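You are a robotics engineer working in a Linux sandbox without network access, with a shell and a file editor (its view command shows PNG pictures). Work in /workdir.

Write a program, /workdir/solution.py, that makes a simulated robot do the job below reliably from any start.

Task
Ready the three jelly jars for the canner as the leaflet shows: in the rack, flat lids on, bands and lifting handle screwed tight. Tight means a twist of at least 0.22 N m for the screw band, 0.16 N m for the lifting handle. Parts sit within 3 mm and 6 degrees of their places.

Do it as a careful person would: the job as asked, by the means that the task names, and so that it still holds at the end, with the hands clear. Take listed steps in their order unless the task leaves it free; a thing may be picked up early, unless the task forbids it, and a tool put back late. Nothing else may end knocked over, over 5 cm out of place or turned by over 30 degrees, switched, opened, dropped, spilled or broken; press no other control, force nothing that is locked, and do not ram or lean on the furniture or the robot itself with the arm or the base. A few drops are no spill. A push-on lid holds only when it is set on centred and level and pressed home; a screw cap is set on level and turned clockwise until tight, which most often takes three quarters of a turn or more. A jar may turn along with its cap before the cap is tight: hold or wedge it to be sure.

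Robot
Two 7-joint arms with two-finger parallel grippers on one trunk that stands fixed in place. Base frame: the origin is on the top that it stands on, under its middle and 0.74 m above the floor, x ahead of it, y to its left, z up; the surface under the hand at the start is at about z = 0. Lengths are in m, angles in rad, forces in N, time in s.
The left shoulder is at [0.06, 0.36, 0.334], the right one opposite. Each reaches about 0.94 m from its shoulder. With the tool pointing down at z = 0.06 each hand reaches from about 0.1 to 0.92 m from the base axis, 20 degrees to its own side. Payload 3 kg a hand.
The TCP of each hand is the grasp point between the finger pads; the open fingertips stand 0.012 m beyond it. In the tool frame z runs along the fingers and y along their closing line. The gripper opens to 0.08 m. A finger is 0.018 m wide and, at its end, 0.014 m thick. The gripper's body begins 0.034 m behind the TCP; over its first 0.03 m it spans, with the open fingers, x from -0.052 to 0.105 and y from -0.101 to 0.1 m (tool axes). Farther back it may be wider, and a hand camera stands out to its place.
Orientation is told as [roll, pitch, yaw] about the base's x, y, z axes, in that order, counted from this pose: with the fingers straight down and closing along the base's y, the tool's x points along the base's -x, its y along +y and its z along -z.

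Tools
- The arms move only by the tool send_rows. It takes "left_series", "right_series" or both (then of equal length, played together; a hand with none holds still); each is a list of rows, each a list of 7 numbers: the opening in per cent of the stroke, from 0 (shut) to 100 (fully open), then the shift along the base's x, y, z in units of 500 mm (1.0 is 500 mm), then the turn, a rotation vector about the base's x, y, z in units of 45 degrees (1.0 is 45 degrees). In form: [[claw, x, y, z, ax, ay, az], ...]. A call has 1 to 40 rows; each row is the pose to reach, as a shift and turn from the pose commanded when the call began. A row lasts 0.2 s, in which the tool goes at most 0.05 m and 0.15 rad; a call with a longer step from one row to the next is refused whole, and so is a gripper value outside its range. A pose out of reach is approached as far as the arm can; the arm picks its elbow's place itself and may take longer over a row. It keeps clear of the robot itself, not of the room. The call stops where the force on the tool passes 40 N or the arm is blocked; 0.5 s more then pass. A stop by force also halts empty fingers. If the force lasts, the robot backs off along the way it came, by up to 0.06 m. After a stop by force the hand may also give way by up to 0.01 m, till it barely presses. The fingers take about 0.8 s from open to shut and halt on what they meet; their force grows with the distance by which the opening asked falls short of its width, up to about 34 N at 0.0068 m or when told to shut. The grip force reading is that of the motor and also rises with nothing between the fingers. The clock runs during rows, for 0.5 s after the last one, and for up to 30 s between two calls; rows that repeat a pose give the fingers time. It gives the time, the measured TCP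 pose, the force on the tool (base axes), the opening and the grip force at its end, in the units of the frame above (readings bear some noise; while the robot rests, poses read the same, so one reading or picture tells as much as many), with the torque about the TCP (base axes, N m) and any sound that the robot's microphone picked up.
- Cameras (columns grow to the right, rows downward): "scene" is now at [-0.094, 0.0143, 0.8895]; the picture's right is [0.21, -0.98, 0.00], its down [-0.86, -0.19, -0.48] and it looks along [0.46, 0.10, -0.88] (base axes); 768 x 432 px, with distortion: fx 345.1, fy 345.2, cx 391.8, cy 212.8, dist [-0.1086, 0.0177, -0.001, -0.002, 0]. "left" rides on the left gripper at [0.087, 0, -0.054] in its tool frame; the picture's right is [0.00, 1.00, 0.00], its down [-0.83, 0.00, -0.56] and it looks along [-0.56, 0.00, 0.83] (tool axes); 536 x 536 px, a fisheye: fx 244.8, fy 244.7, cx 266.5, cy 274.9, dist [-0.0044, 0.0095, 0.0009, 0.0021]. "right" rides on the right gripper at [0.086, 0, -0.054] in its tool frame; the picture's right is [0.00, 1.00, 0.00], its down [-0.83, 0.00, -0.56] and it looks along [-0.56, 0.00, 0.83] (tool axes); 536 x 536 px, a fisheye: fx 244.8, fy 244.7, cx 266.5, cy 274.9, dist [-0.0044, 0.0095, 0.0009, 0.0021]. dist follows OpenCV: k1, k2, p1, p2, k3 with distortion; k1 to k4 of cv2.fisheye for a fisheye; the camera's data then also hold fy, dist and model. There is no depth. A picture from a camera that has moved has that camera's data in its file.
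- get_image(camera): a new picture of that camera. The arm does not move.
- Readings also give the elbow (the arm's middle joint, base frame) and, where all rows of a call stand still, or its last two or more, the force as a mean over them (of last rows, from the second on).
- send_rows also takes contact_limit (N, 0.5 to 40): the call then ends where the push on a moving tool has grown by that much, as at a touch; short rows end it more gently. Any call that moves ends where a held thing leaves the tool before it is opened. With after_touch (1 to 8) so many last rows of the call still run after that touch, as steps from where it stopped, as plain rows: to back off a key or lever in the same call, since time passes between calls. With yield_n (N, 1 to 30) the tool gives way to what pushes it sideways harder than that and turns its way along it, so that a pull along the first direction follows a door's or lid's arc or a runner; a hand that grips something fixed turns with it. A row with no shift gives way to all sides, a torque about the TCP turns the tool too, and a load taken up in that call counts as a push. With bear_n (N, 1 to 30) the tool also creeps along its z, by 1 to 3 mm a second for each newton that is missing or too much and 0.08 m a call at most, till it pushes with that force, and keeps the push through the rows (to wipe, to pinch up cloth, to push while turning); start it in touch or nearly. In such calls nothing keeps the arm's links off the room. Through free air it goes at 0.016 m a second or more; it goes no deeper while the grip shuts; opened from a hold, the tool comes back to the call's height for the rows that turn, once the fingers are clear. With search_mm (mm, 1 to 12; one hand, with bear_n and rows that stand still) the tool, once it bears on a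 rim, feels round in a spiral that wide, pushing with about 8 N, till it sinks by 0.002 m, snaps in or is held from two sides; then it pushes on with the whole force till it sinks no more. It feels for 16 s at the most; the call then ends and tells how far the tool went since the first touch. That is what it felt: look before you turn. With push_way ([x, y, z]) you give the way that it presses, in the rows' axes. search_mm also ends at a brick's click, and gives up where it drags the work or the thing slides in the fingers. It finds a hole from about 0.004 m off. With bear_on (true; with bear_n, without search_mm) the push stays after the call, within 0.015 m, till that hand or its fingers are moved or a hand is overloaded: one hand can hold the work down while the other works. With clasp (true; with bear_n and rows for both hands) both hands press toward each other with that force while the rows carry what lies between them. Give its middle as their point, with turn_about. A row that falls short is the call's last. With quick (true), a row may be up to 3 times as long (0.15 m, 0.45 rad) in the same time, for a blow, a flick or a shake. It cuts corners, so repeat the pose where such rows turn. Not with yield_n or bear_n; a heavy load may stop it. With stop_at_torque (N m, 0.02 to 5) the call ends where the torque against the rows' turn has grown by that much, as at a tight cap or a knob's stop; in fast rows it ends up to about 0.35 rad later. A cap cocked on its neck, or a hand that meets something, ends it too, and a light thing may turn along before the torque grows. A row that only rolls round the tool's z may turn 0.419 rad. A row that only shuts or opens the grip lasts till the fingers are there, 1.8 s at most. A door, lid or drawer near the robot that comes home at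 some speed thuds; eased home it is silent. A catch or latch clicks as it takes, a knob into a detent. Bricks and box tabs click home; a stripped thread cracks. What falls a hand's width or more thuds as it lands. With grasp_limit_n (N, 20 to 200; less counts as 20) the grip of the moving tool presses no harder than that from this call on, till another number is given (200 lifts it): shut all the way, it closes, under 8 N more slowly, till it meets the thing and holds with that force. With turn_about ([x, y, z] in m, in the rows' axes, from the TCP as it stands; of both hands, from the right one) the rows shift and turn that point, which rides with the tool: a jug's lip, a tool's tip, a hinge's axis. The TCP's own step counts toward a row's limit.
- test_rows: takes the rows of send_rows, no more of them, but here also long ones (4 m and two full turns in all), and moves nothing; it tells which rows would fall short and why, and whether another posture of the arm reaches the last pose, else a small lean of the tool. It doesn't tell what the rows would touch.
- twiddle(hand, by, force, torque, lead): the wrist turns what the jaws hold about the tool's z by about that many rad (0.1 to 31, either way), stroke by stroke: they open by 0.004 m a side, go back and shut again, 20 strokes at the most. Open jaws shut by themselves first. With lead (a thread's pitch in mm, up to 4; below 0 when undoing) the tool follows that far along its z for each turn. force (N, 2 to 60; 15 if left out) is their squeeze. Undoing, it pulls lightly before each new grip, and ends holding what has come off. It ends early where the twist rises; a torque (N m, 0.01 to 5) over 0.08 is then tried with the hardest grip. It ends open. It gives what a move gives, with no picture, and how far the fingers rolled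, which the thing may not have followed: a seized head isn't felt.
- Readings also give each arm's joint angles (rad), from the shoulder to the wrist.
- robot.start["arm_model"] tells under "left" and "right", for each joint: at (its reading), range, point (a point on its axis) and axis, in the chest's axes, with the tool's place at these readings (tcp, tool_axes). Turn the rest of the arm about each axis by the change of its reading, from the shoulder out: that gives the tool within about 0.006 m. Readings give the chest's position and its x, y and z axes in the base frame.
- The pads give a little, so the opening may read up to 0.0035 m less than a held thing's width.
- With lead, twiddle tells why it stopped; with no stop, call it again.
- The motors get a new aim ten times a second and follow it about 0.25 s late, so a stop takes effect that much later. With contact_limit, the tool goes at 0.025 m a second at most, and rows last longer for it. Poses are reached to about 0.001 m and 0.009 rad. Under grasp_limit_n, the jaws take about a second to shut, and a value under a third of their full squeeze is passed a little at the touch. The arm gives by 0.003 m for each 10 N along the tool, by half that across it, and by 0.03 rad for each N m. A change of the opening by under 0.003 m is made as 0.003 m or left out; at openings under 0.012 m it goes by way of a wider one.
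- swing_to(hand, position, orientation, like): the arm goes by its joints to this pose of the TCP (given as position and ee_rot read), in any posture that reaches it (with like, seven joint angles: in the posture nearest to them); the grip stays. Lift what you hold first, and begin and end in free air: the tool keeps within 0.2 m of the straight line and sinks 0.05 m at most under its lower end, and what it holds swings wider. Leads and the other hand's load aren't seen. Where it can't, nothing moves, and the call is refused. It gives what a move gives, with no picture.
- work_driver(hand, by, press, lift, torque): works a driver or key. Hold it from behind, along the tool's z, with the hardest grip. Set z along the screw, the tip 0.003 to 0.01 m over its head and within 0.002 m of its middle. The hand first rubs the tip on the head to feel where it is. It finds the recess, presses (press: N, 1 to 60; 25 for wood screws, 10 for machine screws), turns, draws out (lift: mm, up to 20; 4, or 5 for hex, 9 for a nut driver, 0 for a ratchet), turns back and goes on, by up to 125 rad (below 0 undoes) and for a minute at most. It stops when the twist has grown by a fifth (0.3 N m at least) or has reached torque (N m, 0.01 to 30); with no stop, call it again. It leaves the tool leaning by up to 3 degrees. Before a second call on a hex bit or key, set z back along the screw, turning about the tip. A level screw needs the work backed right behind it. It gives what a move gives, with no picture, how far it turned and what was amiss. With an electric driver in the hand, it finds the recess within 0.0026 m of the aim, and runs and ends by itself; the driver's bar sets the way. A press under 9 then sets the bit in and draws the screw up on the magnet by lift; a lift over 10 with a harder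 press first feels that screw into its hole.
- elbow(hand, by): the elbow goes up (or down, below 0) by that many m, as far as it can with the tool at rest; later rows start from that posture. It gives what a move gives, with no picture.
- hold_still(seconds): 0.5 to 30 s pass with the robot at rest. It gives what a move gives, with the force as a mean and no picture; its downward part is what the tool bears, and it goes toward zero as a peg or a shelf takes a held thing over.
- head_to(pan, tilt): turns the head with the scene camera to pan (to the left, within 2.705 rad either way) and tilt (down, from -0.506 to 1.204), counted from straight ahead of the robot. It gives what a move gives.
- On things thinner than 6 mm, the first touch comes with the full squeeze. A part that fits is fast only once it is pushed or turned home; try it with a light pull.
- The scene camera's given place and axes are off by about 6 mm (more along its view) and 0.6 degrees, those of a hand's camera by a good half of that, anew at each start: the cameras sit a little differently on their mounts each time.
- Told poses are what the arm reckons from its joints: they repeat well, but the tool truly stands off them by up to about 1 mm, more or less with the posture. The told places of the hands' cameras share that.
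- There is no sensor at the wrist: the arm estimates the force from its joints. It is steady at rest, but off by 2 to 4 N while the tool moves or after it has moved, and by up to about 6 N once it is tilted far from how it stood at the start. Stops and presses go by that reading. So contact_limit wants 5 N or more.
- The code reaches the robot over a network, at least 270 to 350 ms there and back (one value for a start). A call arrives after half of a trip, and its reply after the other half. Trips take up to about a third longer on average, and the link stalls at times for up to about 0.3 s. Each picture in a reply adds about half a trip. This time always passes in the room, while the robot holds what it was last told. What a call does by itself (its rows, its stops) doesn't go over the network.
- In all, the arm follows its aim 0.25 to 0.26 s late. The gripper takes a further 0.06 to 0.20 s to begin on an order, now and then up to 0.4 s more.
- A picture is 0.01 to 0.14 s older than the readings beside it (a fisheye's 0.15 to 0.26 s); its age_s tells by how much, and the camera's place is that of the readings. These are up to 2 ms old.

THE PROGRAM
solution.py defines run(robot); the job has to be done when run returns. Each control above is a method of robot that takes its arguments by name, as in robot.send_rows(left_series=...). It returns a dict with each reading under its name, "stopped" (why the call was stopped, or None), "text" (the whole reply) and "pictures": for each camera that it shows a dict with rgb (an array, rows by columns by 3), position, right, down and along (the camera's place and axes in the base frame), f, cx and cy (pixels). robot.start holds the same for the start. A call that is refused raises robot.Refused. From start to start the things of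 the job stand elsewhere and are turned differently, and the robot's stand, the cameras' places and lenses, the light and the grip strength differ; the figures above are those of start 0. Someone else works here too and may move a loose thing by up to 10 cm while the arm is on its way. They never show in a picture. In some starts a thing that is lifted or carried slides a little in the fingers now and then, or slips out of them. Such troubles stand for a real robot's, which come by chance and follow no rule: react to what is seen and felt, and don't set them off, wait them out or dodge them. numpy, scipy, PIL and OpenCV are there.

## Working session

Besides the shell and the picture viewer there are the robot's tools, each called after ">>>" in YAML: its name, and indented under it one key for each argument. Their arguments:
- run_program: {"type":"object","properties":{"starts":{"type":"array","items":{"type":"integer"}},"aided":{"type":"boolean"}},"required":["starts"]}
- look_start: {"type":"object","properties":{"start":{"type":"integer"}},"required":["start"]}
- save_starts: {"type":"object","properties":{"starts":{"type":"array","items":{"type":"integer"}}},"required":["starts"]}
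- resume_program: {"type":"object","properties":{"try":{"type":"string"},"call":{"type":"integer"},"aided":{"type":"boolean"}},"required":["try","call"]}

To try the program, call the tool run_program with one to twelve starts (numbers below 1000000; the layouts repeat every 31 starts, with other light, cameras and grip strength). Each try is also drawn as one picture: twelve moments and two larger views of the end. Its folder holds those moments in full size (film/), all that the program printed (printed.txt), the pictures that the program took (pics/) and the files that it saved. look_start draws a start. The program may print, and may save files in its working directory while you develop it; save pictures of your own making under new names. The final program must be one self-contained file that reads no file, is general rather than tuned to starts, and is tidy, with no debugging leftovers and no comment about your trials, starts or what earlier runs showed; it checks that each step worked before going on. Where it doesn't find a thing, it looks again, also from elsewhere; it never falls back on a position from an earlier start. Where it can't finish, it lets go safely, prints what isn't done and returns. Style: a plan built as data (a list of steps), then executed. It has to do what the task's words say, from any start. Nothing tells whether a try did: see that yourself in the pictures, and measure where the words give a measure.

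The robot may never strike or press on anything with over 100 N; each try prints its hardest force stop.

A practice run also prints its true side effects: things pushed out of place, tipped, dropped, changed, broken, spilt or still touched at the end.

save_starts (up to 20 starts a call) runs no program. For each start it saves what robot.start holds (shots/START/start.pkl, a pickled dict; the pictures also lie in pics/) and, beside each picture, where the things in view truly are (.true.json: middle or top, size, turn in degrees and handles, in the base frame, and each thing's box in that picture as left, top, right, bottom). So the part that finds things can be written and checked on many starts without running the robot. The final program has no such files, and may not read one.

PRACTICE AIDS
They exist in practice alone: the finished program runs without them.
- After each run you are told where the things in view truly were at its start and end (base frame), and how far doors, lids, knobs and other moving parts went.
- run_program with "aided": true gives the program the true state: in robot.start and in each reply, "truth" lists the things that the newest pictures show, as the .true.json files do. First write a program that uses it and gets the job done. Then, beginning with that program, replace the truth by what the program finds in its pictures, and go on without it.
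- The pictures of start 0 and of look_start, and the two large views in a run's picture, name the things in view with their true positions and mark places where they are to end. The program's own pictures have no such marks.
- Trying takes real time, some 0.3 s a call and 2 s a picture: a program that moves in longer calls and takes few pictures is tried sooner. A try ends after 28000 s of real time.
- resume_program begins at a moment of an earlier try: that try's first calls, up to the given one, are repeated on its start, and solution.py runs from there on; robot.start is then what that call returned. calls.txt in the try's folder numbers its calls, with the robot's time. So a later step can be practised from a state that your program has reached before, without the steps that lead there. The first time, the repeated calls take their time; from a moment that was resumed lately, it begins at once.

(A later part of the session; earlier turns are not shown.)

```bash
cd /workdir; cat dev/src/30_camera* dev/src/32_fit* dev/src/34_rack*
```

```text
# --------------------------------------------------------------------------- cameras

def camera_pose(picture):
    axes = np.transpose([picture["right"], picture["down"], picture["along"]])
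    return frame(picture["position"], Rotation.from_matrix(axes).as_matrix())


def sample(image, pixels):
    """Values of an image between its pixels."""
    flat = np.asarray(pixels, np.float32).reshape(-1, 2)
    padded = np.pad(flat, ((0, -len(flat) % 512 or 512), (0, 0))).reshape(-1, 512, 2)
    values = cv2.remap(image, padded, None, cv2.INTER_LINEAR, borderMode=cv2.BORDER_REPLICATE)
    return values.reshape(-1, *image.shape[2:])[:len(flat)].reshape(*np.shape(pixels)[:-1], *image.shape[2:])


def blur(image, sigma):
    return cv2.GaussianBlur(np.asarray(image, np.float32), (0, 0), sigma)


def ramp(value, low, high):
    return np.clip((value - low) / (high - low), 0.0, 1.0)


def chroma_of(rgb):
    light = np.log(blur(rgb, 0.8) + 6.0)
    return light[..., (0, 2)] - light[..., 1:2]


class View:
    """A picture with its lens and pose, its colours sorted by material, and what the gripper hides."""

    def __init__(self, picture, pose=None, tool=None, opening=STROKE, felt=None):
        self.pose = camera_pose(picture) if pose is None else pose
        self.tool = tool
        self.focal = np.array([picture["f"], picture["fy"]])
        self.middle = np.array([picture["cx"], picture["cy"]])
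        self.dist, self.fisheye = np.asarray(picture["dist"], float), picture["model"] == "fisheye"
        self.rgb = blur(picture["rgb"], 0.7)
        self.free = self.free_mask(opening)
        self.felt = self.felt_colour() if felt is None else felt
        self.rgb *= np.exp(np.insert(FELT_CHROMA - self.felt, 1, 0.0)).astype(np.float32)

    @property
    def eye(self):
        return self.pose[:3, 3]

    def project(self, points):
        """Pixels of points in the base frame; those behind the lens fall outside the picture."""
        local, k = (points - self.eye) @ self.pose[:3, :3], self.dist
        if self.fisheye:
            off = np.hypot(local[..., 0], local[..., 1]) + 1e-12
            angle = np.arctan2(off, local[..., 2])
            bent = angle * np.polyval([*k[::-1], 1.0], angle ** 2)
            return local[..., :2] * (bent / off)[..., None] * self.focal + self.middle
        x, y = np.moveaxis(local[..., :2] / np.maximum(local[..., 2:], 1e-6), -1, 0)
        r2 = x * x + y * y
        gain = np.polyval([k[4], k[1], k[0], 1.0], r2)
        flat = np.stack([x * gain + 2 * k[2] * x * y + k[3] * (r2 + 2 * x * x),
                         y * gain + k[2] * (r2 + 2 * y * y) + 2 * k[3] * x * y], -1)
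        return np.clip(flat, -9.0, 9.0) * self.focal + self.middle

    def free_mask(self, opening):
        """One where the picture shows the room, zero at its rim and on the gripper."""
        free = np.zeros(self.rgb.shape[:2], np.uint8)
        if self.fisheye:
            cv2.circle(free, tuple(np.round(self.middle).astype(int).tolist()), len(free) // 2 - 10, 1, -1)
        else:
            free[:] = 1
        if self.tool is not None:
            parts = [grid((-0.032, 0.033), (y, y + 0.025), (-0.1, -0.033)) for y in np.arange(-0.15, 0.15, 0.025)]
            for side in (-1.0, 1.0):
                inner = opening / 2.0 - 0.001
                parts += [grid((-0.01, 0.01), side * (inner + np.array([0.0, 0.017])), (-0.012, 0.013)),
                          grid((-0.012, 0.012), side * (inner + np.array([0.004, 0.028])), (-0.034, -0.008))]
            for part in parts:
                cv2.fillConvexPoly(free, cv2.convexHull(self.project(carry(self.tool, part)).astype(np.int32)), 0)
        return cv2.erode(free, np.ones((7, 7), np.uint8), borderValue=0).astype(np.float32)

    def felt_colour(self):
        """Red and blue against green on the table's felt, the greenest thing in view."""
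        pixels = self.project(grid(np.linspace(0.15, 0.55, 30), np.linspace(-0.5, 0.5, 70), (0.0,)))
        table = sample(chroma_of(self.rgb), pixels)[sample(self.free, pixels) > 0.5]
        return np.median(table[table[:, 0] < np.percentile(table[:, 0], 20) + 0.08], 0)

    @cached_property
    def maps(self):
        """For each material a map from 0 to 1, and the logarithm of the brightness."""
        red, blue = np.moveaxis(chroma_of(self.rgb) - np.float32(FELT_CHROMA), -1, 0)
        felt = 1.0 - ramp(red, 0.07, 0.17)
        jelly = ramp(red, 0.42, 0.7) * ramp(red + blue, 0.45, 0.7)
        gold = np.maximum(ramp(-blue, 0.35, 0.6) * ramp(-red - blue, -0.1, 0.15),
                          ramp(self.rgb[..., 1], 190.0, 220.0) * ramp(-red - blue, -0.15, 0.0))
        grey = ramp(red + blue, 0.1, 0.25) * ramp(blue - 0.25 * red, -0.16, -0.04) * (1.0 - ramp(red, 0.4, 0.55))
        wood = ramp(red, 0.15, 0.3) * ramp(0.25 * red - blue, 0.1, 0.22) * (1.0 - np.maximum(jelly, gold))
        plain = np.maximum(grey, 1.0 - np.max([felt, jelly, gold, wood], 0))
        light = np.log(blur(self.rgb[..., 1], 0.8) + 6.0)
        usual = np.average(light, weights=felt * self.free + 1e-6)
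        dark = grey * (1.0 - ramp(light - usual, 0.3, 0.7))
        return {"felt": felt, "jelly": jelly, "gold": gold, "grey": grey, "wood": wood, "plain": plain, "dark": dark,
                "light": light}

    def cover(self, points):
        """Leaves out the part of the picture that a thing with these points takes up."""
        cv2.fillConvexPoly(self.free, cv2.convexHull(self.project(points).astype(np.int32)), 0.0)

    def read(self, name, points):
        """A map's values at points in the base frame, and whether the picture shows them."""
        pixels = self.project(points)
        return sample(self.maps[name], pixels), sample(self.free, pixels)


def seen(views, name, points):
    """A map's mean over the views that show each point; zero where none does."""
    values, shown = np.swapaxes([view.read(name, points) for view in views], 0, 1)
    return (values * shown).sum(0) / np.maximum(shown.sum(0), 0.5)


def sheet(low, high, height, step):
    """A level grid of points, as an image whose rows go along x and whose columns go along y."""
    xs, ys = np.arange(low[0], high[0], step), np.arange(low[1], high[1], step)
    return grid(xs, ys, (height,)).reshape(len(xs), len(ys), 3)


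def ring_mean(image, inner, outer, step):
    """Around each point of a sheet, the mean between two radii."""
    span = np.arange(-int(outer / step), int(outer / step) + 1) * step
    radius = np.hypot(span[:, None], span)
    kernel = ((radius >= inner) & (radius <= outer)).astype(np.float32)
    return cv2.filter2D(np.asarray(image, np.float32), -1, kernel / kernel.sum(), borderType=cv2.BORDER_CONSTANT)


def peaks(score, points, count, apart, least=-np.inf):
    """The points with the highest scores, no two of them close together."""
    score, points, found = score.ravel().copy(), points.reshape(-1, 3), []
    while len(found) < count and score.max(initial=-np.inf) > least:
        found.append(points[np.argmax(score)])
        score[np.linalg.norm(points - found[-1], axis=1) < apart] = -np.inf
    return found


# --------------------------------------------------------------------------- fitting outlines

def circle_edge(radius, height, facing=1.0, count=48):
    """Points of a circle about z, with the way (out or in) in which the seen surface ends."""
    return ring(radius, height, count), ring(facing, 0.0, count)


def join(*edges):
    return tuple(np.vstack(part) for part in zip(*edges))


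def part_of(edge, keep):
    return edge[0][keep], edge[1][keep]


def silhouette(profile, eye, spacing=0.003):
    """Outline of a turned shape (radius and height, from the bottom up) as seen from a point."""
    profile = np.asarray(profile, float)
    start, end = profile[:-1], profile[1:]
    normal = unit((end - start)[:, ::-1] * (1.0, -1.0))
    cosine = (np.sum(normal * start, 1) - normal[:, 1] * eye[2]) / (normal[:, 0] * np.hypot(*eye[:2]) + 1e-12)
    limit = np.arccos(np.clip(cosine, -1.0, 1.0))
    share = lambda length: (np.arange(round(length / spacing)) + 0.5)[:, None] / max(round(length / spacing), 1)
    rows = []
    for k in range(len(start)):
        if abs(cosine[k]) < 1.0:
            a, b = np.r_[start[k], limit[k], normal[k]], np.r_[end[k], limit[k], normal[k]]
            rows.append(a + share(np.linalg.norm(b - a)) * (b - a))
        if k:
            a, b = np.r_[start[k], limit[k - 1], normal[k - 1]], np.r_[start[k], limit[k], normal[k]]
            rows.append(a + share(start[k, 0] * abs(limit[k] - limit[k - 1])) * (b - a))
    rows = np.vstack(rows)
    radius, height, angle, out, up = np.vstack([rows, rows * (1, 1, -1, 1, 1)]).T
    way = np.stack([np.cos(angle + np.arctan2(eye[1], eye[0])), np.sin(angle + np.arctan2(eye[1], eye[0])), 0 * angle], -1)
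    points, rough = way * radius[:, None] + height[:, None] * Z, way * out[:, None] + up[:, None] * Z
    sight, around = unit(eye - points), np.cross(Z, way)
    across = np.cross(around, sight)
    on_face = np.abs(np.sum(rough * sight, 1)) < 1e-6
    normals = unit(np.where(on_face[:, None], rough, across * np.sign(np.sum(across * rough, 1))[:, None]))
    ray = points[:, None] + sight[:, None] * np.linspace(-0.05, 0.05, 26)[:, None]
    inside = np.hypot(ray[..., 0], ray[..., 1]) < np.interp(ray[..., 2], profile[:, 1], profile[:, 0]) - 0.0005
    return points[~inside.any(1)], normals[~inside.any(1)]


def hidden(points, eye, solids):
    """Which points lie behind one of the solids."""
    if not len(points):
        return np.zeros(0, bool)
    depth = np.linspace(0.0, 1.0, 25)[1:, None] ** 2
    return clearance(points[:, None] + (eye - points)[:, None] * depth, solids, most=0.002) < 0.0


def free_motions(pose, shifts=(X, Y, Z), turns=None):
    """The small motions that a fit may use, about the pose's own origin; it may tip unless told otherwise."""
    turns = pose[:3, :2].T if turns is None else turns
    return np.array([[*way, 0, 0, 0] for way in shifts] + [[0, 0, 0, *(25.0 * np.asarray(way))] for way in turns], float)


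def sliding(pose):
    return free_motions(pose, (X, Y), ())


def tipping(pose):
    return free_motions(pose, (X, Y))


def moved(pose, change):
    return frame(pose[:3, 3] + change[:3], nudge(change)[:3, :3] @ pose[:3, :3])


def find_edges(view, shape, pose, reach, hiders):
    """For the outline points that a view shows: points, pixels, pixel normals, offsets to edges, strengths."""
    points, normals = shape.outline(carry(inverse(pose), [view.eye])[0])
    points, normals = carry(pose, points), normals @ pose[:3, :3].T
    keep = (sample(view.free, view.project(points)) > 0.5) & ~hidden(points, view.eye, hiders)
    points, normals = points[keep], normals[keep]
    pixels = view.project(points)
    across = unit(view.project(points + 1e-4 * normals) - pixels)
    span = max(reach * view.focal[0] / np.linalg.norm(pose[:3, 3] - view.eye), 1.5)
    offsets = np.arange(-np.ceil(span) - 1.5, np.ceil(span) + 2.0, 0.5)
    line = sample(view.rgb, pixels[:, None] + offsets[:, None] * across[:, None])
    strength, offsets = shape.contrast(line[:, :-4], line[:, 4:]), offsets[2:-2]
    crest = (strength[:, 1:-1] >= strength[:, :-2]) & (strength[:, 1:-1] > strength[:, 2:])
    worth = np.maximum(strength[:, 1:-1], 0.0) ** 0.5 * crest * np.exp(-0.7 * (offsets[1:-1] / span) ** 2)
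    rows, best = np.arange(len(points)), np.argmax(worth, 1) + 1
    before, top, after = (strength[rows, best + k] for k in (-1, 0, 1))
    fine = np.clip(0.25 * (before - after) / np.minimum(before - 2.0 * top + after, -1e-9), -0.25, 0.25)
    return points, pixels, across, offsets[best] + fine, np.clip(top, 0.0, 1.0) * (worth[rows, best - 1] > 0.0)


def fit(views, shape, pose, reaches=(0.008, 0.005, 0.003, 0.002, 0.0015), motions=free_motions, hiders=()):
    """Moves a shape onto the edges in the views. Gives its pose and the share of its outline that fits."""
    for reach in reaches:
        ways, slopes, offsets, weights = motions(pose), [], [], []
        for view in views:
            points, pixels, across, offset, strength = find_edges(view, shape, pose, reach, hiders)
            steps = ways[:, None, :3] + np.cross(ways[:, None, 3:], points - pose[:3, 3])
            slopes.append(np.sum((view.project(points + 1e-5 * steps) - pixels) * across, -1).T / 1e-5)
            offsets.append(offset)
            weights.append(strength)
        slopes, offsets, weights = np.vstack(slopes), np.concatenate(offsets), np.concatenate(weights)
        change = np.zeros(len(ways))
        for slack in 250.0 * reach * np.array([3.0, 2.0, 1.5, 1.2, 1.2]):
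            weight = weights / (1.0 + ((offsets - slopes @ change) / max(slack, 0.6)) ** 2)
            normal = (slopes.T * weight) @ slopes + np.eye(len(ways)) / 0.002 ** 2
            change = np.linalg.solve(normal, (slopes.T * weight) @ offsets)
        pose = moved(pose, change @ ways)
    return pose, agreement(views, shape, pose, hiders)


def agreement(views, shape, pose, hiders=()):
    """The share of a shape's outline that lies on edges, which glare may swell; low where little of it shows."""
    total, count = 0.0, 0
    for view in views:
        offsets, strengths = find_edges(view, shape, pose, 0.0015, hiders)[3:]
        total += max(strengths @ np.exp(-0.5 * ((offsets - swell) / 0.9) ** 2) for swell in (0.0, 0.5, 1.0))
        count += len(offsets)
    return total / max(count, 25)


def best_fit(views, shape, poses, keep=3, **options):
    """The best fit from several first guesses."""
    rough = sorted((fit(views, shape, pose, (0.009, 0.006, 0.004), **options) for pose in poses), key=lambda f: -f[1])
    return max((fit(views, shape, pose, (0.004, 0.003, 0.002, 0.0015), **options) for pose, _ in rough[:keep]),
               key=lambda f: f[1])


def slide_onto(views, shape, pose, hiders=()):
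    """Fits a shape that can only have slid sideways, from farther off if it doesn't fit well nearby."""
    near = fit(views, shape, pose, (0.005, 0.003, 0.002, 0.0015), sliding, hiders)
    if near[1] > 0.7:
        return near
    wide = best_fit(views, shape, shifted(pose, ring(0.007, 0.0, 6)), motions=sliding, hiders=hiders)
    return wide if wide[1] > near[1] + 0.08 else near


def step_of(weights, full, floor=12.0):
    """Contrast: how far a mix of red, green and blue falls from inside to outside, against the brightness."""
    return lambda inner, outer: (inner - outer) @ np.float32(weights) / (full * ((inner + outer).mean(-1) / 2.0 + floor))


def any_step(inner, outer):
    """Contrast of any change in brightness or, counting more, in colour."""
    change = np.log((inner + 8.0) / (outer + 8.0))
    light = change.mean(-1)
    return np.sqrt(np.minimum(light ** 2, 0.05 + 0.1 * light ** 2) + 8.0 * np.var(change, -1)) / 0.2


# --------------------------------------------------------------------------- finding the rack

CUPS = ring(CUP_SPREAD, RACK_FLOOR, 3)
HOLES = CUPS[:, None] + carry(spin(Z, np.pi / 2.0), np.vstack([np.zeros(3), ring(HOLE_SPREAD, 0.0, 6)]))


class Rack:
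    """The disc with three cups round a stud; its frame lies on the table, with x toward the first cup."""

    contrast = staticmethod(step_of((1.0, -1.5, 0.6), 0.12))

    def outline(self, eye):
        return circle_edge(RACK_RADIUS, 0.002, count=120)

    def solids(self, pose):
        return [Solid(pose, (RACK_RADIUS - 0.001, 0.001)), Solid(pose, (0.008, CUP_RIM))] + [
            Solid(pose @ frame(cup * (1.0, 1.0, 0.0)), (0.031, CUP_RIM)) for cup in CUPS]


RACK = Rack()


def spot_rack(views, low=(0.1, -0.55), high=(0.65, 0.55)):
    """The middle of the disc that has felt round it and none on it, with how well it stands out."""
    step = 0.003
    points = sheet(low, high, RACK_FLOOR, step)
    felt = seen(views, "felt", points)
    metal = seen(views, "grey", points) + seen(views, "jelly", points)
    score = (ring_mean(metal - felt, 0.0, RACK_RADIUS - 0.003, step)
             + ring_mean(felt - metal, RACK_RADIUS + 0.003, RACK_RADIUS + 0.02, step)) / 2.0
    return peaks(score, points, 1, 0.0)[0] * (1.0, 1.0, 0.0), score.max()


def find_holes(view, middle, cups=(0, 1, 2), yaws=np.radians(np.arange(-60.0, 60.0, 3.0)), reach=0.03):
    """The rack's rough pose by the holes in the given cups, which holes were found, and their pixels."""
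    step, half = 0.0005, 0.082 + reach
    points = sheet(middle - half, middle + half, RACK_FLOOR, step)
    light, shown = view.read("light", points)
    dark = np.clip(blur(light, 0.004 / step) - blur(light, 0.0016 / step), -0.3, 0.3) * shown
    index = lambda spots: tuple(np.moveaxis(np.round((spots[..., :2] - points[0, 0, :2]) / step).astype(int), -1, 0))
    shifts = lambda most, by: grid(*[np.arange(-most, most + 1e-9, by)] * 2, (0.0,))
    poses = (frame(middle + shifts(reach, 0.002))[:, None] @ spin(Z, yaws)).reshape(-1, 4, 4)
    loose = cv2.dilate(dark, np.ones((7, 7), np.uint8))
    pose = poses[np.argmax(loose[index(carry(poses, HOLES[list(cups)].reshape(-1, 3)))].sum(1))]
    found, spots = [], []
    for holes in HOLES[list(cups)]:
        tries = carry(pose, holes) + shifts(0.005, step)[:, None]
        for hole, row, column in zip(holes, *index(tries[np.argmax(dark[index(tries)].sum(1))])):
            patch = np.s_[row - 7:row + 8, column - 7:column + 8]
            top = np.unravel_index(np.argmax(dark[patch]), (15, 15))
            sight = view.eye - points[row, column]
            at_rim = points[row, column] + sight * (CUP_RIM - RACK_FLOOR) / sight[2] - carry(pose, holes)[0]
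            whole = shown[patch].min() > 0.5 and np.hypot(*at_rim[:2]) < 0.026
            if whole and dark[patch].max() > 0.05 and 2 < min(top) and max(top) < 12:
                weight = np.maximum(dark[patch] - 0.6 * dark[patch].max(), 0.0)
                found.append(hole)
                spots.append(np.tensordot(weight, points[patch], 2) / weight.sum())
    return pose, np.reshape(found, (-1, 3)), view.project(np.reshape(spots, (-1, 3)))


def fit_holes(views, rack, cups):
    """The rack's pose made exact by the holes that show in the given cups."""
    middle, yaw = rack[:3, 3], turn_between(Z, X, rack[:3, 0])
    sightings = [(view, *find_holes(view, middle, cups, yaw + np.radians(np.arange(-6.0, 7.0, 1.5)), 0.004)[1:])
                 for view in views]

    def misses(x):
        return np.concatenate([(x - (*middle[:2], yaw)) / (0.004, 0.004, 0.2)] + [
            (view.project(carry(level_pose(*x), holes)) - pixels).ravel() for view, holes, pixels in sightings])

    best = least_squares(misses, (*middle[:2], yaw), loss="soft_l1", f_scale=0.7, x_scale=0.01).x
    log("     holes", [len(s[1]) for s in sightings], (best - (*middle[:2], yaw)) * (1000, 1000, 57.3), "rms", np.sqrt(np.mean(misses(best) ** 2)))  # dev
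    return level_pose(*best)


def calibrate(views, mount, middle):
    """The camera's true place on the tool and the rack's pose, from several views of the empty rack."""
    sightings = [(view, *find_holes(view, middle)) for view in views]
    sightings = [sighting for sighting in sightings if len(sighting[2]) >= 12]
    if len(sightings) < 2:
        return None
    first = sightings[0][1]
    yaw = np.arctan2(first[1, 0], first[0, 0])

    def misses(x):
        out = [x[:3] / 0.01, x[3:6] / 0.01]
        for view, pose, holes, pixels in sightings:
            thirds = np.round(turn_between(Z, first[:3, 0], pose[:3, 0]) / (2.0 * np.pi / 3.0))
            view.pose = view.tool @ mount @ nudge(x[:6])
            out.append((view.project(carry(level_pose(*x[6:8], x[8] + thirds * 2.0 * np.pi / 3.0), holes)) - pixels).ravel())
        return np.concatenate(out)

    fit = least_squares(misses, [0, 0, 0, 0, 0, 0, *first[:2, 3], yaw], loss="soft_l1", f_scale=0.5, x_scale=0.01)
    log("calibrate", fit.x, "rms", np.sqrt(np.mean(misses(fit.x)[6:] ** 2)), [len(s[2]) for s in sightings])  # dev
    if np.median(np.abs(misses(fit.x))) > 1.0:
        return None
    return mount @ nudge(fit.x[:6]), level_pose(*fit.x[6:])
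```

```bash
cd /workdir; cat dev/src/35_table* dev/src/devlog.py; cat dev/build.py /tmp/ed.py dev/lg.sh dev/dry.sh dev/rv.py dev/slip.py dev/xlib.py; ls runs | tail -20
```

```text
# --------------------------------------------------------------------------- finding the table, boards and leaflet

def table_edge(views, rack, way, least):
    """How far the felt goes along x or y before the wooden rim and the wall; least where that doesn't show."""
    reach = np.arange(rack[:3, 3] @ way + 0.32, rack[:3, 3] @ way + 0.8, 0.004)
    across = Y if way[0] else X
    points = reach[:, None, None] * way + (np.arange(-0.7, 0.7, 0.01) + rack[:3, 3] @ across)[:, None] * across
    rim = np.min([seen(views, name, points + out * way)
                  for name, out in (("felt", -0.04), ("felt", -0.02), ("wood", 0.0))], 0).sum(1)
    log("edge", way, reach[np.argmax(rim)] - rack[:3, 3] @ way, rim.max())  # dev
    return max(reach[np.argmax(rim)] + 0.005, least) if rim.max() > 4.0 else least


def level_motions(pose):
    return free_motions(pose, (X, Y), (0.25 * Z,))


def line_edge(a, b, outward, spacing=0.005):
    points = np.linspace(a, b, int(np.linalg.norm(np.subtract(a, b)) / spacing))[1:-1]
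    return points, np.broadcast_to(unit(outward), points.shape)


class Board:
    """A wooden board; its frame lies on the table under its middle."""

    contrast = staticmethod(step_of((1.0, -1.0, 0.0), 0.15))

    def __init__(self, length, width, socket=None):
        self.half, self.socket = np.array([length, width]) / 2.0, socket

    def outline(self, eye):
        x, y = self.half
        return join(*(line_edge((side * x, -y, BOARD_TOP), (side * x, y, BOARD_TOP), side * X) for side in (-1, 1)),
                    *(line_edge((-x, side * y, BOARD_TOP), (x, side * y, BOARD_TOP), side * Y) for side in (-1, 1)))

    def find(self, views, low, high):
        """Its pose, with x toward the socket if it has one, and how well it stands out."""
        step, yaws = 0.005, np.radians(np.arange(-90.0, 90.0, 4.0))
        points, offsets = sheet(low, high, BOARD_TOP, step), sheet((-0.2, -0.2), (0.201, 0.201), 0.0, step)
        wood = np.float32(seen(views, "wood", points) - seen(views, "felt", points))
        scores = []
        for yaw in yaws:
            beyond = (np.abs(offsets @ spin(Z, yaw)[:3, :2]) - self.half).max(-1)
            inside, around = beyond < 0.0, (beyond > 0.0) & (beyond < 0.02)
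            kernel = np.float32(inside / inside.sum() - around / around.sum())
            scores.append(cv2.filter2D(wood, -1, kernel, borderType=cv2.BORDER_CONSTANT) / 2.0)
        turn, row, column = np.unravel_index(np.argmax(scores), np.shape(scores))
        pose = fit(views, self, level_pose(*points[row, column, :2], yaws[turn]), motions=level_motions)[0]
        if self.socket:
            pose = max((pose, pose @ spin(Z, np.pi)), key=lambda way: -seen(
                views, "wood", carry(way, ring(0.003, 0.04, 8) + self.socket * X)).mean() + seen(
                views, "wood", carry(way, ring(0.011, 0.04, 8) + self.socket * X)).mean())
        return pose, np.max(scores)

    def solids(self, pose):
        socket = [Solid(pose @ frame(self.socket * X), (0.015, 0.04))] if self.socket else []
        return [Solid(pose, (*self.half, BOARD_TOP))] + socket


class Leaflet:
    """The folded card that stands behind the rack; its frame lies on the table under its ridge."""

    depth, width, height = 0.0965, 0.21, 0.265
    contrast = staticmethod(any_step)

    def face(self, across, up):
        """Points of the printed face, or of the table before it where up is below zero."""
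        y, up = grid(across, up).T
        return np.stack([np.where(up > 0.0, up * self.depth / self.height, up) - self.depth, y, np.maximum(up, 0.0)], -1)

    def outline(self, eye):
        foot = self.face((-self.width, self.width), (0.0,))
        top = self.face((-self.width, self.width), (0.15,))
        return join(line_edge(*foot, (-self.depth, 0.0, -self.height)),
                    line_edge(foot[0], top[0], -Y), line_edge(foot[1], top[1], Y))

    def find(self, views, rack):
        """Its pose, and how well it stands out."""
        inside = np.vstack([self.face(np.linspace(-0.2, 0.2, 15), (0.008, 0.02)),
                            self.face((-0.2, -0.19, 0.19, 0.2), np.linspace(0.01, 0.07, 4))])
        around = np.vstack([self.face(np.linspace(-0.2, 0.2, 15), (-0.006, -0.018)),
                            self.face((-0.23, -0.22, 0.22, 0.23), np.linspace(0.01, 0.07, 4))])
        spots = rack[:3, 3] + grid(np.arange(0.18, 0.36, 0.008), np.arange(-0.25, 0.25, 0.008), (0.0,))
        poses = (frame(spots)[:, None] @ spin(Z, np.radians(np.arange(-9.0, 10.0, 3.0)))).reshape(-1, 4, 4)
        scores = seen(views, "plain", carry(poses, inside)).mean(1) - seen(views, "plain", carry(poses, around)).mean(1)
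        return fit(views, self, poses[np.argmax(scores)], (0.006, 0.004, 0.003, 0.002), level_motions)[0], scores.max()

    def solids(self, pose):
        lean, half = np.arctan2(self.depth, self.height), np.hypot(self.depth, self.height) / 2.0
        faces = [frame((0.0, 0.0, self.height)) @ spin(Y, side * lean) @ frame((side * 0.015, 0.0, -half))
                 for side in (-1.0, 1.0)]
        return [Solid(pose @ face, (0.016, self.width, half)) for face in faces] + [
            Solid(pose, (self.depth / 2.0, self.width, self.height / 2.0))]


JAR_BOARD, LID_BOARD, LEAFLET = Board(0.3, 0.1, socket=0.13), Board(0.26, 0.17), Leaflet()


import time, pickle, os
np.set_printoptions(precision=4, suppress=True, linewidth=220)
_LOG = []; _T = {'truth': None, 'n': 0, 'clock': 0.0}
def log(*a):
    if not _LOG: _LOG.append(open('log.txt', 'w', buffering=1) if '/runs/' in os.getcwd() else open('/tmp/log.txt', 'w', buffering=1))
    print(*[np.round(x, 4 if np.abs(x).max() < 1 else 1) if isinstance(x, (np.ndarray, np.floating)) and np.size(x) and np.size(x) != 7 else x for x in a], file=_LOG[0])
def log_reply(side, r):
    extra = [l[:260] for l in r["text"].split("\n") if not l.startswith(("left", "right", "chest", "head", "clock"))] if _T['n'] else ''
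    log("  #%d" % _T['n'], side[0], r["clock"], r[side + "_position"], r[side + "_ee_rot"], "F", r[side + "_force"], "Tz", r[side + "_ft_torque"][2], "w", r[side + "_grip_width"], "q", np.round(r[side + "_joint angles"], 2).tolist(), extra or "")
def describe(g):
    a = g[:3, 2]
    return "(%.1f %.1f %.1f p%.1f r%.1f)" % (*(1000 * g[:3, 3]), np.degrees(np.arctan2(a[0], -a[2])), np.degrees(np.arcsin(a[1])))
def nearest(name, p):
    T = [t for t in _T['truth'] or [] if t['name'].endswith(name.split()[0]) and 'centre' in t]
    return min(T, key=lambda t: np.linalg.norm(np.array(t['centre']) - p)) if T else None
def check(name, pose, tool=None):
    t = nearest(name, pose[:3, 3])
    if t:
        e = 1000 * (pose[:3, 3] - t['centre']) * ((1, 1, 0) if name == 'rack' else 1)
        if tool is not None: e = e @ tool[:3, :3]
        log("       ERR", name, np.round(e, 1), "tilt %.1f true %s" % (np.degrees(tilt_of(pose)), t['tilt']), t['centre'], t['yaw'])
def check_turn(hand, turned):
    p = hand.pose[:3, 3]
    log("     turned %.2f" % turned, [(n, t['centre'], t['yaw'], t['tilt']) for n in (('band', 'jar', 'rack') if p[2] < 0.1 else ('handle', 'rack')) for t in [nearest(n, p)] if t])
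def keep_picture(hand, picture):
    with open('views.pkl' if '/runs/' in os.getcwd() else '/tmp/views.pkl', 'ab') as f:
        pickle.dump(dict(n=_T['n'], side=hand.side, tool=hand.pose, mount=hand.mount, width=hand.width, felt=hand.felt, truth=_T['truth'],
                         held=hand.held and hand.held.kind.name, grip=hand.grip, pic={k: v for k, v in picture.items() if k != 'rgb'}), f)
    log("  #%d picture" % _T['n'], hand.side)
class Spy:
    def __init__(s, robot): s.robot, s.start, s.Refused = robot, robot.start, robot.Refused; _T['truth'] = robot.start.get('truth')
    def __getattr__(s, name):
        def call(**k):
            r = getattr(s.robot, name)(**k); _T['n'] += 1
            if r.get('clock', 0) > 1700 or _T['n'] > 1500: raise SystemExit('budget')
            if r.get('truth'): _T['truth'] = r['truth']
            return r
        return call
import sys,glob,re,os
# build.py out [final] [extra files...]
out=sys.argv[1]; final='final' in sys.argv[2:]
extra=[a for a in sys.argv[2:] if a.endswith('.py')]
skip=[a[1:] for a in sys.argv[2:] if a.startswith('-')]
src=''
for f in sorted(glob.glob('/workdir/dev/src/[0-9]*.py')):
    if any(os.path.basename(f).startswith(s) for s in skip): continue
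    src+=open(f).read()
    if f.endswith('00_head.py') and not final: src+=open('/workdir/dev/src/devlog.py').read()
for f in extra: src+=open(f).read()
if final:
    src='\n'.join(l for l in src.split('\n') if not l.rstrip().endswith('# dev'))
    src=src.replace(' as why:',':')
open(out,'w').write(src.rstrip('\n')+'\n')
def sub(f,a,b,c=1):
    p='/workdir/dev/src/'+f; s=open(p).read(); assert a in s,(f,a); open(p,'w').write(s.replace(a,b,c))
def between(f,a,b,new):
    p='/workdir/dev/src/'+f; s=open(p).read(); i=s.index(a); j=s.index(b,i+1) if b else len(s); open(p,'w').write(s[:i]+new+s[j:])
#!/bin/bash
# lg.sh run from to [width] : compact log
sed -n "$2,$3p" /workdir/runs/$1/log.txt | grep -v "option\|jar ways\| picture \|screwing" | sed 's/; the commanded pose is now the measured one//; s/ (the readings are from after the stop)//; s/, /,/g; s/  */ /g; s/\([^0-9]\)0\./\1./g' | cut -c1-${4:-200}
#!/bin/bash
export OMP_NUM_THREADS=1 OPENBLAS_NUM_THREADS=1
cd /workdir; python3 dev/build.py dev/lib.py
echo "$@" | tr ' ' '\n' | xargs -P2 -I{} sh -c 'timeout 500 python3 dev/fake.py {} 2>&1 | uniq -c | tail -4 | cut -c1-170'
"""views of a run"""
import sys,glob,pickle,os; sys.path.insert(0,'/workdir/dev')
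import numpy as np, cv2
from PIL import Image
def metas(run):
    d='/workdir/runs/'+run; M=[]
    with open(d+'/views.pkl','rb') as f:
        while True:
            try: M.append(pickle.load(f))
            except EOFError: break
    P=[p for p in sorted(glob.glob(d+'/pics/*.png'),key=lambda p:int(os.path.basename(p).split('_')[0])) if 'scene' not in p and not os.path.basename(p).startswith('000')]
    assert len(P)==len(M),(len(P),len(M))
    for m,p in zip(M,P): m['file']=p
    return {m['n']:m for m in M}
def view(L,m,mount=None,felt=None):
    pic=dict(m['pic'],rgb=np.array(Image.open(m['file']).convert('RGB')))
    return L.View(pic,m['tool']@(m['mount'] if mount is None else mount),m['tool'],m['width'],m['felt'] if felt is None else felt)
def crop(L,v,p,half=0.06,size=360,marks=(),gamma=0.8):
    c=v.project(np.array([p]))[0]; r=half*v.focal[0]/np.linalg.norm(np.array(p)-v.eye); s=size/(2*r)
    A=np.float32([[s,0,size/2-s*c[0]],[0,s,size/2-s*c[1]]])
    im=cv2.warpAffine(np.clip(v.rgb,0,255),A,(size,size),flags=cv2.INTER_CUBIC); im=(255*np.clip(im/255,0,1)**gamma).astype(np.uint8)
    for (kind,pose),col in zip(marks,[(255,0,0),(0,255,255),(255,0,255)]):
        pts=L.carry(pose,kind.outline(L.carry(L.inverse(pose),[v.eye])[0])[0])
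        for u in v.project(pts)@A[:,:2].T+A[:,2]: cv2.circle(im,(int(round(u[0])),int(round(u[1]))),1,col,-1)
    return im
def save(ims,cols,out='/workdir/dev/a.png'):
    ims=list(ims)+[np.zeros_like(ims[0])]*(-len(ims)%cols)
    Image.fromarray(np.vstack([np.hstack(ims[i:i+cols]) for i in range(0,len(ims),cols)])).save(out)
def true(m,name,p=None):
    T=[t for t in m['truth'] if t['name'].endswith(name)]
    return T if p is None else min(T,key=lambda t:np.linalg.norm(np.array(t['centre'])-p))
import sys; sys.path.insert(0,'/workdir/dev')
import numpy as np, lib as L, rv
from lib import *
np.set_printoptions(precision=1,suppress=True,linewidth=200)
K={k.name:k for k in L.KINDS}
def sight(view,kind,tool,grips,pivot):
    axes=tool[:3,:3].T
    def motions(pose):
        lever=pose[:3,3]-carry(tool,[pivot])[0]
        ways=free_motions(pose,(axes[1],axes[2]),(axes[1],))
        ways[2,:3]=np.cross(ways[2,3:],lever)
        return ways
    pose,score=best_fit([view],kind,tool@np.array(grips),motions=motions)
    return inverse(tool)@pose,score
def param(g,g0,pivot):
    d=g@inverse(g0); th=np.degrees(np.arctan2(d[0,2],d[2,2])); s=(carry(d,[pivot])[0]-pivot)*1000
    return np.array([s[0],s[1],s[2],th])
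for run in sys.argv[1:]:
    M=rv.metas(run); last=None
    for n,m in M.items():
        if not m['held']: last=None; continue
        kind=K[m['held']]; v=rv.view(L,m); tool=m['tool']
        first=last is None
        if first: g0=m['grip']; pivot=np.array([0,0,0.0103 if kind is LID else 0.0])
        t=rv.true(m,kind.name,(tool@g0)[:3,3]) if rv.true(m,kind.name) else None
        if t is None: continue
        et=1000*(carry(inverse(tool),[t['centre']])[0]-g0[:3,3])
        if first:
            g,sc=sight(v,kind,tool,[g0],pivot); last=g; stays=agreement([v],kind,tool@g0)
        else:
            stays=agreement([v],kind,tool@last)
            g,sc=sight(v,kind,tool,[shifted(spin(Y,np.radians(p),pivot)@last,s*Z) for p in (0,-8,8) for s in (0,0.005)],pivot)
        print(run[4:],n,'H' if first else '  G',kind.name,'true',et,'tilt %.0f/%d'%(np.degrees(tilt_of(tool@g0)),t['tilt']),'| fit',param(g,g0,pivot),'%.2f -> %.2f'%(stays,sc), '' if first else 'diff %s'%param(g,last,pivot)[2:])
import numpy as np, os, sys, time, pickle
from scipy.spatial.transform import Rotation as Rot
R0=np.diag([-1.,1,-1])
def pose(r,h):
    return np.array(r[h+'_position']), Rot.from_euler('xyz',r[h+'_ee_rot']).as_matrix()@R0
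def ori(yaw=0,pitch=0,roll=0):
    return Rot.from_euler('ZYX',[yaw,pitch,roll],degrees=True).as_matrix()@R0
class X:
    def __init__(s,robot):
        s.robot=robot; s.r=robot.start; s.g={'left':100,'right':100}; s.n=0
        if 'left_position' not in s.r: s.r=robot.hold_still(seconds=0.5)
    def log(s,tag,h):
        r=s.r
        print(tag,h,r['clock'],r[h+'_position'],r[h+'_ee_rot'],'F',r[h+'_force'],'T',r[h+'_ft_torque'],'w',r[h+'_grip_width'],r[h+'_grip_force'],[l[:110] for l in r['text'].split('\n') if not l.startswith(('left','right','chest','head','clock'))] or '')
    def move(s,h,p,R=None,g=None,v=0.045,hold=1,**kw):
        p0,Rc=pose(s.r,h)
        if R is None: R=Rc
        if g is not None: s.g[h]=g
        d=np.array(p)-p0; w=Rot.from_matrix(R@Rc.T).as_rotvec()
        n=max(1,int(np.ceil(max(np.linalg.norm(d)/v,np.linalg.norm(w)/0.14))))
        n=min(n,39)
        rows=[[s.g[h],*(d*k/n/0.5),*(w*k/n/(np.pi/4))] for k in range(1,n+1)]
        rows+=[rows[-1]]*hold
        s.r=s.robot.send_rows(**{h+'_series':[[float(x) for x in r] for r in rows]},**kw)
        s.log('move',h)
    def rows(s,h,rows,**kw):
        s.r=s.robot.send_rows(**{h+'_series':[[float(x) for x in r] for r in rows]},**kw); s.log('rows',h)
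    def rel(s,h,d,**kw): s.move(h,pose(s.r,h)[0]+d,**kw)
    def grip(s,h,g,**kw):
        s.g[h]=g; s.rows(h,[[g,0,0,0,0,0,0]]*2,**kw)
    def pic(s,c):
        r=s.robot.get_image(camera=c); s.truth=r.get('truth'); return r
    def show(s,*names):
        for t in s.truth or []:
            if any(n in t['name'] for n in names): print('   T',t['name'],t['centre'],t['yaw'],t['tilt'],{k:v for k,v in t.items() if k not in('name','centre','yaw','tilt','size','foot_top_z','box')} or '')
def quiet():
    sys.stdout=open('log.txt','w',buffering=1)

def near(x,c,r=0.03):
    print('   T',' | '.join('%s %s y%d t%d'%(t['name'].split()[-1],t['centre'],t['yaw'],t['tilt']) for t in x.truth if 'yaw' in t and (np.hypot(t['centre'][0]-c[0],t['centre'][1]-c[1])<r or 'rack' in t['name'])))
def relyaw(x,c,a='band',b='jar',r=0.03):
    T=x.r.get('truth') or []
    f=lambda n:[t for t in T if t['name'].split()[-1]==n and np.hypot(t['centre'][0]-c[0],t['centre'][1]-c[1])<r]
    A,B=f(a),f(b)
    if not A or not B: return 'none'
    return '%s y%d %s y%d z%.3f rel %d'%(b,B[0]['yaw'],a,A[0]['yaw'],A[0]['centre'][2],(A[0]['yaw']-B[0]['yaw'])%360)
018_start3
018_start4
019_start0
019_start6
020_start0
020_start15
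020_start24
020_start6
021_start0
022_start0
023_start0
023_start1
023_start18
023_start24
023_start4
023_start9
024_start1
025_start1
026_start4
027_start4
```

```bash
cd /workdir; grep -n "TROUBLE\|STEP" runs/023_start4/log.txt | cut -c1-150; echo; grep -n "TROUBLE" runs/023_start9/log.txt runs/023_start0/log.txt runs/023_start24/log.txt runs/023_start1/log.txt runs/023_start18/log.txt| cut -c1-170
```

```text
107:STEP jar 1 into the rack
177:STEP jar 1 into the rack
219:STEP jar 2 into the rack
290:STEP jar 2 into the rack
311:TROUBLE the left arm has no way to put the jar down
348:STEP jar 2 into the rack
372:TROUBLE the left arm has no way to put the jar down
414:STEP jar 2 into the rack
437:TROUBLE the left arm has no way to put the jar down
477:STEP jar 2 into the rack
500:TROUBLE the left arm has no way to put the jar down
545:STEP jar 2 into the rack
567:TROUBLE the left arm has no way to put the jar down
603:STEP jar 2 into the rack
646:STEP jar 3 into the rack
715:STEP jar 3 into the rack
756:STEP flat lid onto jar 1
804:STEP flat lid onto jar 2
845:STEP flat lid onto jar 3
890:STEP screw band onto jar 1
935:STEP screw band of jar 1 tight
1012:TROUBLE the band does not come tight
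1054:STEP screw band of jar 1 tight
1066:TROUBLE the band does not sit in its place
1106:STEP screw band of jar 1 tight
1117:TROUBLE the band does not sit in its place
1154:STEP screw band of jar 1 tight
1180:TROUBLE the band does not show in its place
1217:STEP screw band onto jar 2
1265:STEP screw band of jar 2 tight
1316:TROUBLE the band does not show in its place
1356:STEP screw band onto jar 3
1402:STEP screw band of jar 3 tight
1443:TROUBLE the band does not sit in its place
1486:STEP flat lid onto jar 3
1556:TROUBLE no lid shows on the table
1557:STEP flat lid onto jar 3
1621:TROUBLE no lid shows on the table
1622:STEP flat lid onto jar 3
1692:TROUBLE no lid shows on the table
1693:STEP flat lid onto jar 3
1762:TROUBLE no lid shows on the table

runs/023_start9/log.txt:304:TROUBLE the lid does not sit in its place
runs/023_start9/log.txt:692:TROUBLE turning the band was stopped: stopped in row 5 (right hand): the force on the tool passed its limit at 40 N (the readings are from aft
runs/023_start9/log.txt:751:TROUBLE turning the band was stopped: stopped in row 28 (left hand): the force on the tool passed its limit at 40 N (the readings are from aft
runs/023_start9/log.txt:821:TROUBLE the band does not come tight
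runs/023_start9/log.txt:982:TROUBLE the right arm has no way to put the band down
runs/023_start9/log.txt:1072:TROUBLE the left arm has no clear way
runs/023_start9/log.txt:1186:TROUBLE there is no room to grasp a handle
runs/023_start9/log.txt:1257:TROUBLE the rack does not show
runs/023_start9/log.txt:1314:TROUBLE the handle is no longer between the fingers
runs/023_start9/log.txt:1380:TROUBLE the fingers did not close on the handle
runs/023_start9/log.txt:1519:TROUBLE the rack does not show
runs/023_start9/log.txt:1606:TROUBLE the rack does not show
runs/023_start0/log.txt:208:TROUBLE there is no room to grasp a jar
runs/023_start0/log.txt:312:TROUBLE no jar shows on the table
runs/023_start0/log.txt:394:TROUBLE there is no room to grasp a jar
runs/023_start0/log.txt:499:TROUBLE no jar shows on the table
runs/023_start24/log.txt:463:TROUBLE turning the band was stopped: stopped in row 22 (right hand): the force on the tool passed its limit at 40 N (the readings are from a
runs/023_start24/log.txt:520:TROUBLE turning the band was stopped: stopped in row 5 (right hand): the force on the tool passed its limit at 40 N (the readings are from af
runs/023_start24/log.txt:582:TROUBLE turning the band was stopped: stopped in row 31 (left hand): the force on the tool passed its limit at 40 N (the readings are from af
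runs/023_start24/log.txt:717:TROUBLE turning the band was stopped: stopped in row 8 (right hand): the force on the tool passed its limit at 40 N (the readings are from af
runs/023_start24/log.txt:773:TROUBLE turning the band was stopped: stopped in row 20 (right hand): the force on the tool passed its limit at 40 N (the readings are from a
runs/023_start24/log.txt:895:TROUBLE the right arm has no way to put the band down
runs/023_start24/log.txt:899:TROUBLE the right arm has no way to put the band down
runs/023_start1/log.txt:509:TROUBLE the band does not sit in its place
runs/023_start1/log.txt:656:TROUBLE the fingers did not close on the lid
runs/023_start1/log.txt:781:TROUBLE no lid shows on the table
runs/023_start1/log.txt:890:TROUBLE the lid is no longer between the fingers
runs/023_start1/log.txt:1026:TROUBLE the fingers did not close on the lid
runs/023_start1/log.txt:1157:TROUBLE there is no room to grasp a lid
runs/023_start1/log.txt:1294:TROUBLE there is no room to grasp a lid
runs/023_start18/log.txt:179:TROUBLE the jar is no longer between the fingers
runs/023_start18/log.txt:361:TROUBLE the left arm has no way to put the jar down
runs/023_start18/log.txt:463:TROUBLE the lid is no longer between the fingers
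runs/023_start18/log.txt:630:TROUBLE there is no room to grasp a lid
runs/023_start18/log.txt:682:TROUBLE there is no room to grasp a lid
runs/023_start18/log.txt:734:TROUBLE there is no room to grasp a lid
runs/023_start18/log.txt:784:TROUBLE there is no room to grasp a lid
runs/023_start18/log.txt:836:TROUBLE there is no room to grasp a lid
runs/023_start18/log.txt:885:TROUBLE there is no room to grasp a lid
runs/023_start18/log.txt:936:TROUBLE there is no room to grasp a lid
```

```bash
cd /workdir; dev/lg.sh 023_start4 925 1125 230 | grep -v "^ #.* [lr] .*\] $" | cut -c1-230
```

```text
 ERR band over its place [ .2 -.3 .3] tilt .0 true 0 [.403,.192,.083] -86.0
 high .0001
 placed? band off [-.7751 -.5396] moved [-.4023 -.4212] score .76 tipped .79 tilt 1.1
 ERR band [-.6 -.1 . ] tilt .0 true 0 [.404,.191,.068] -85.0
STEP screw band of jar 1 tight
route right [.4034 .1909 .144 ] [ .22 .8 .93 1.78 -.77 .97 -3.43] 2
 placed? band off [ 1.8 -.3] moved [ 1.8 -.3] score .83 tipped .86 tilt .8
 ERR band [ 1.3 -.4 . ] tilt .0 true 0 [.404,.191,.068] -85.0
 turned 5.20 [('band',[.406,.193,.064],-28.0,0),('jar',[.406,.193,.034],119.0,0),('rack',[.353,.191,.013],-89.0,0)]
route right [.4059 .1931 .14 ] [ .35 .71 .75 1.78 -.61 .9 -3.39] 2
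 placed? band off [1.6 1.7] moved [ .9333 -.8648] score .78 tipped .80 tilt .9
 ERR band [ 1.8 -.8 . ] tilt .0 true 0 [.405,.193,.064] -28.0
 turned 7.11 [('band',[.407,.194,.062],-140.0,0),('jar',[.407,.194,.034],117.0,0),('rack',[.354,.192,.013],-89.0,0)]
 #385 r 828.0 [.4072,.194,.0619] [-.01,-.003,1.957] F [-.6,.4,1.8] Tz .09 w .0547 q [.81,.71,.21,1.79,-.23,.65,-.8] ['stopped in row 19 (right hand): the torque grew by the amount asked']
 turned 8.01 [('band',[.407,.195,.062],168.0,0),('jar',[.406,.194,.034],114.0,0),('rack',[.354,.193,.013],-89.0,0)]
 turned 8.25 [('band',[.408,.196,.062],155.0,0),('jar',[.408,.196,.034],101.0,0),('rack',[.355,.194,.013],-89.0,0)]
 turned 10.16 [('band',[.408,.196,.062],46.0,0),('jar',[.408,.196,.034],-7.0,0),('rack',[.355,.195,.013],-90.0,0)]
 turned 10.40 [('band',[.408,.196,.061],32.0,0),('jar',[.408,.196,.034],-21.0,0),('rack',[.356,.195,.013],-90.0,0)]
route right [.4088 .1956 .138 ] [ .36 .73 .75 1.76 -.61 .9 -3.39] 2
 placed? band off [2.5 3.8] moved [.5061 .4359] score .79 tipped .80 tilt .7
 ERR band [1.3 . . ] tilt .0 true 0 [.408,.196,.062] 32.0
 #399 r 872.2 [.4113,.1992,.0441] [.002,.007,-2.281] F [.3,-.6,1.0] Tz .16 w .0536 q [.53,.85,.53,1.72,-.61,.73,-2.63] ['stopped in row 16 (right hand): the torque grew by the amount asked']
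 turned 11.17 [('band',[.409,.198,.062],-5.0,0),('jar',[.409,.198,.034],-59.0,0),('rack',[.357,.196,.013],-89.0,0)]
 turned 11.41 [('band',[.41,.199,.061],-18.0,0),('jar',[.41,.199,.034],-72.0,0),('rack',[.357,.197,.013],-89.0,0)]
 turned 13.31 [('band',[.411,.203,.061],-119.0,0),('jar',[.411,.203,.034],-173.0,0),('rack',[.359,.201,.013],-89.0,0)]
 turned 15.20 [('band',[.413,.204,.061],132.0,0),('jar',[.413,.204,.034],79.0,0),('rack',[.36,.205,.013],-91.0,0)]
 turned 15.61 [('band',[.414,.204,.062],109.0,0),('jar',[.414,.204,.034],56.0,0),('rack',[.36,.205,.013],-91.0,0)]
TROUBLE the band does not come tight
route right [ .44 -.56 .34] [-.31 -.37 -.16 2.43 -.07 1.07 1.14] 2
route left [.3762 .1811 .2101] [ .47 -.27 -.02 2.68 .24 .92 .67] 1
route left [.3944 .2184 .2101] [ .39 -.26 .08 2.67 -.19 .93 -.61] 1
route left [.4786 .2244 .1955] [ .59 -.1 -.28 2.58 -.04 .66 -2.36] 1
 rack rim [ 8.7 13.5] .628
 rack turn .0 2.9
 ERR rack [-.5 -1.2 -. ] tilt .0 true 0 [.36,.205,.013] -91.0
 cup 0 .0 .9299
 stack 0 band [ -7.5 -14.3] .7687
 ERR band [ .4 -. . ] tilt .0 true 0 [.413,.204,.062] 109.0
 cup 1 .0 1.0
 stack 1 lid [. 2.4] .9088
 ERR lid [-.5 1.4 . ] tilt .0 true 0 [.335,.249,.065] -72.0
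 cup 2 .0 .93
 stack 2 lid [-1.8 2.8] .7594
 ERR lid [-.4 .8 . ] tilt .0 true 0 [.333,.161,.065] -87.0
 found jar [.3331 .1607 .0353] tilt 4 .29 apart .002
 found jar [.339 .2518 .0353] tilt 87 .23 apart .005
 found lid [.3344 .2504 .0647] tilt 1 .93 apart .000
 found lid [.3328 .1618 .0655] tilt 7 .83 apart .001
 found lid [.4086 .2013 .0618] tilt 24 .44 apart .006
 found lid [.3656 .1862 .0086] tilt 4 .38 apart .070
 found lid [.4349 .2122 .0249] tilt 13 .32 apart .046
 found band [.4134 .2038 .0623] tilt 2 .79 apart .000
 found handle [.5497 .2728 .0076] tilt 88 .39 apart .176
 found handle [.5506 .0964 .0129] tilt 81 .39 apart .350
 found handle [.5495 .3074 .0074] tilt 86 .36 apart .143
 found handle [.5581 .2206 .0926] tilt 83 .18 apart .240
 found handle [.5577 .2924 .0715] tilt 77 .13 apart .167
STEP screw band of jar 1 tight
route left [.4134 .204 .138 ] [ 1. -.09 -.62 2.77 -.12 .45 1.99] 1
 placed? band off [-.5817 -.1615] moved [-.5817 -.1615] score .43 tipped .45 tilt 1.1
 ERR band [-.1 -.2 . ] tilt .0 true 0 [.413,.204,.062] 109.0
TROUBLE the band does not sit in its place
route left [.3896 .1876 .2101] [ 1. -.32 -.62 2.7 .06 .84 1.02] 1
route left [.3978 .2283 .2101] [ .62 -.25 -.2 2.65 -.22 .98 -.38] 1
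route left [.4778 .2553 .1955] [ .74 -.14 -.51 2.61 -.11 .66 -2.13] 1
 rack rim [1.3 1.7] .7794
 rack turn -3.0 2.9
 ERR rack [ .8 .6 -. ] tilt .0 true 0 [.36,.205,.013] -91.0
 cup 0 .0 .9241
 stack 0 band [-1.4 1. ] .6732
 ERR band [ .3 -.1 . ] tilt .0 true 0 [.413,.204,.062] 109.0
 cup 1 .0 .987
 stack 1 lid [-3.7 -2.8] .8049
 ERR lid [-.4 1.6 . ] tilt .0 true 0 [.335,.249,.065] -72.0
 cup 2 .0 .9793
 stack 2 lid [ 1.2 -3.4] .7746
 ERR lid [-. .6 . ] tilt .0 true 0 [.333,.161,.065] -87.0
 found jar [.3344 .2509 .0411] tilt 174 .50 apart .007
 found jar [.3335 .1599 .0362] tilt 4 .25 apart .003
 found lid [.3344 .2508 .064 ] tilt 1 .84 apart .001
 found lid [.3328 .1616 .0648] tilt 4 .81 apart .000
 found lid [.4174 .2022 .0574] tilt 25 .47 apart .009
 found lid [.4312 .2154 .0309] tilt 23 .34 apart .040
 found band [.4134 .2037 .0626] tilt 2 .72 apart .001
 found handle [.5122 .4455 .0182] tilt 79 .73 apart .002
 found handle [.5495 .2898 .0073] tilt 87 .30 apart .160
 found handle [.5495 .2637 .0062] tilt 88 .23 apart .185
 found handle [.5497 .1095 .0053] tilt 89 .19 apart .338
 found handle [.5838 .3842 .0194] tilt 74 .16 apart .095
 found handle [.5551 .2961 .0971] tilt 87 .06 apart .173
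 found handle [.3596 .2209 .0703] tilt 89 .05 apart .275
STEP screw band of jar 1 tight
route left [.4133 .2039 .138 ] [ 1.01 -.09 -.62 2.77 -.13 .45 2. ] 1
 placed? band off [-.389 -.0729] moved [-.389 -.0729] score .42 tipped .44 tilt 1.5
 ERR band [-.1 -.2 . ] tilt .0 true 0 [.413,.204,.062] 109.0
TROUBLE the band does not sit in its place
route left [.3849 .1984 .2101] [ 1. -.3 -.62 2.66 -.02 .94 .67] 1
route left [.4087 .2324 .2101] [ .98 -.29 -.56 2.66 -.45 .95 -.61] 1
```

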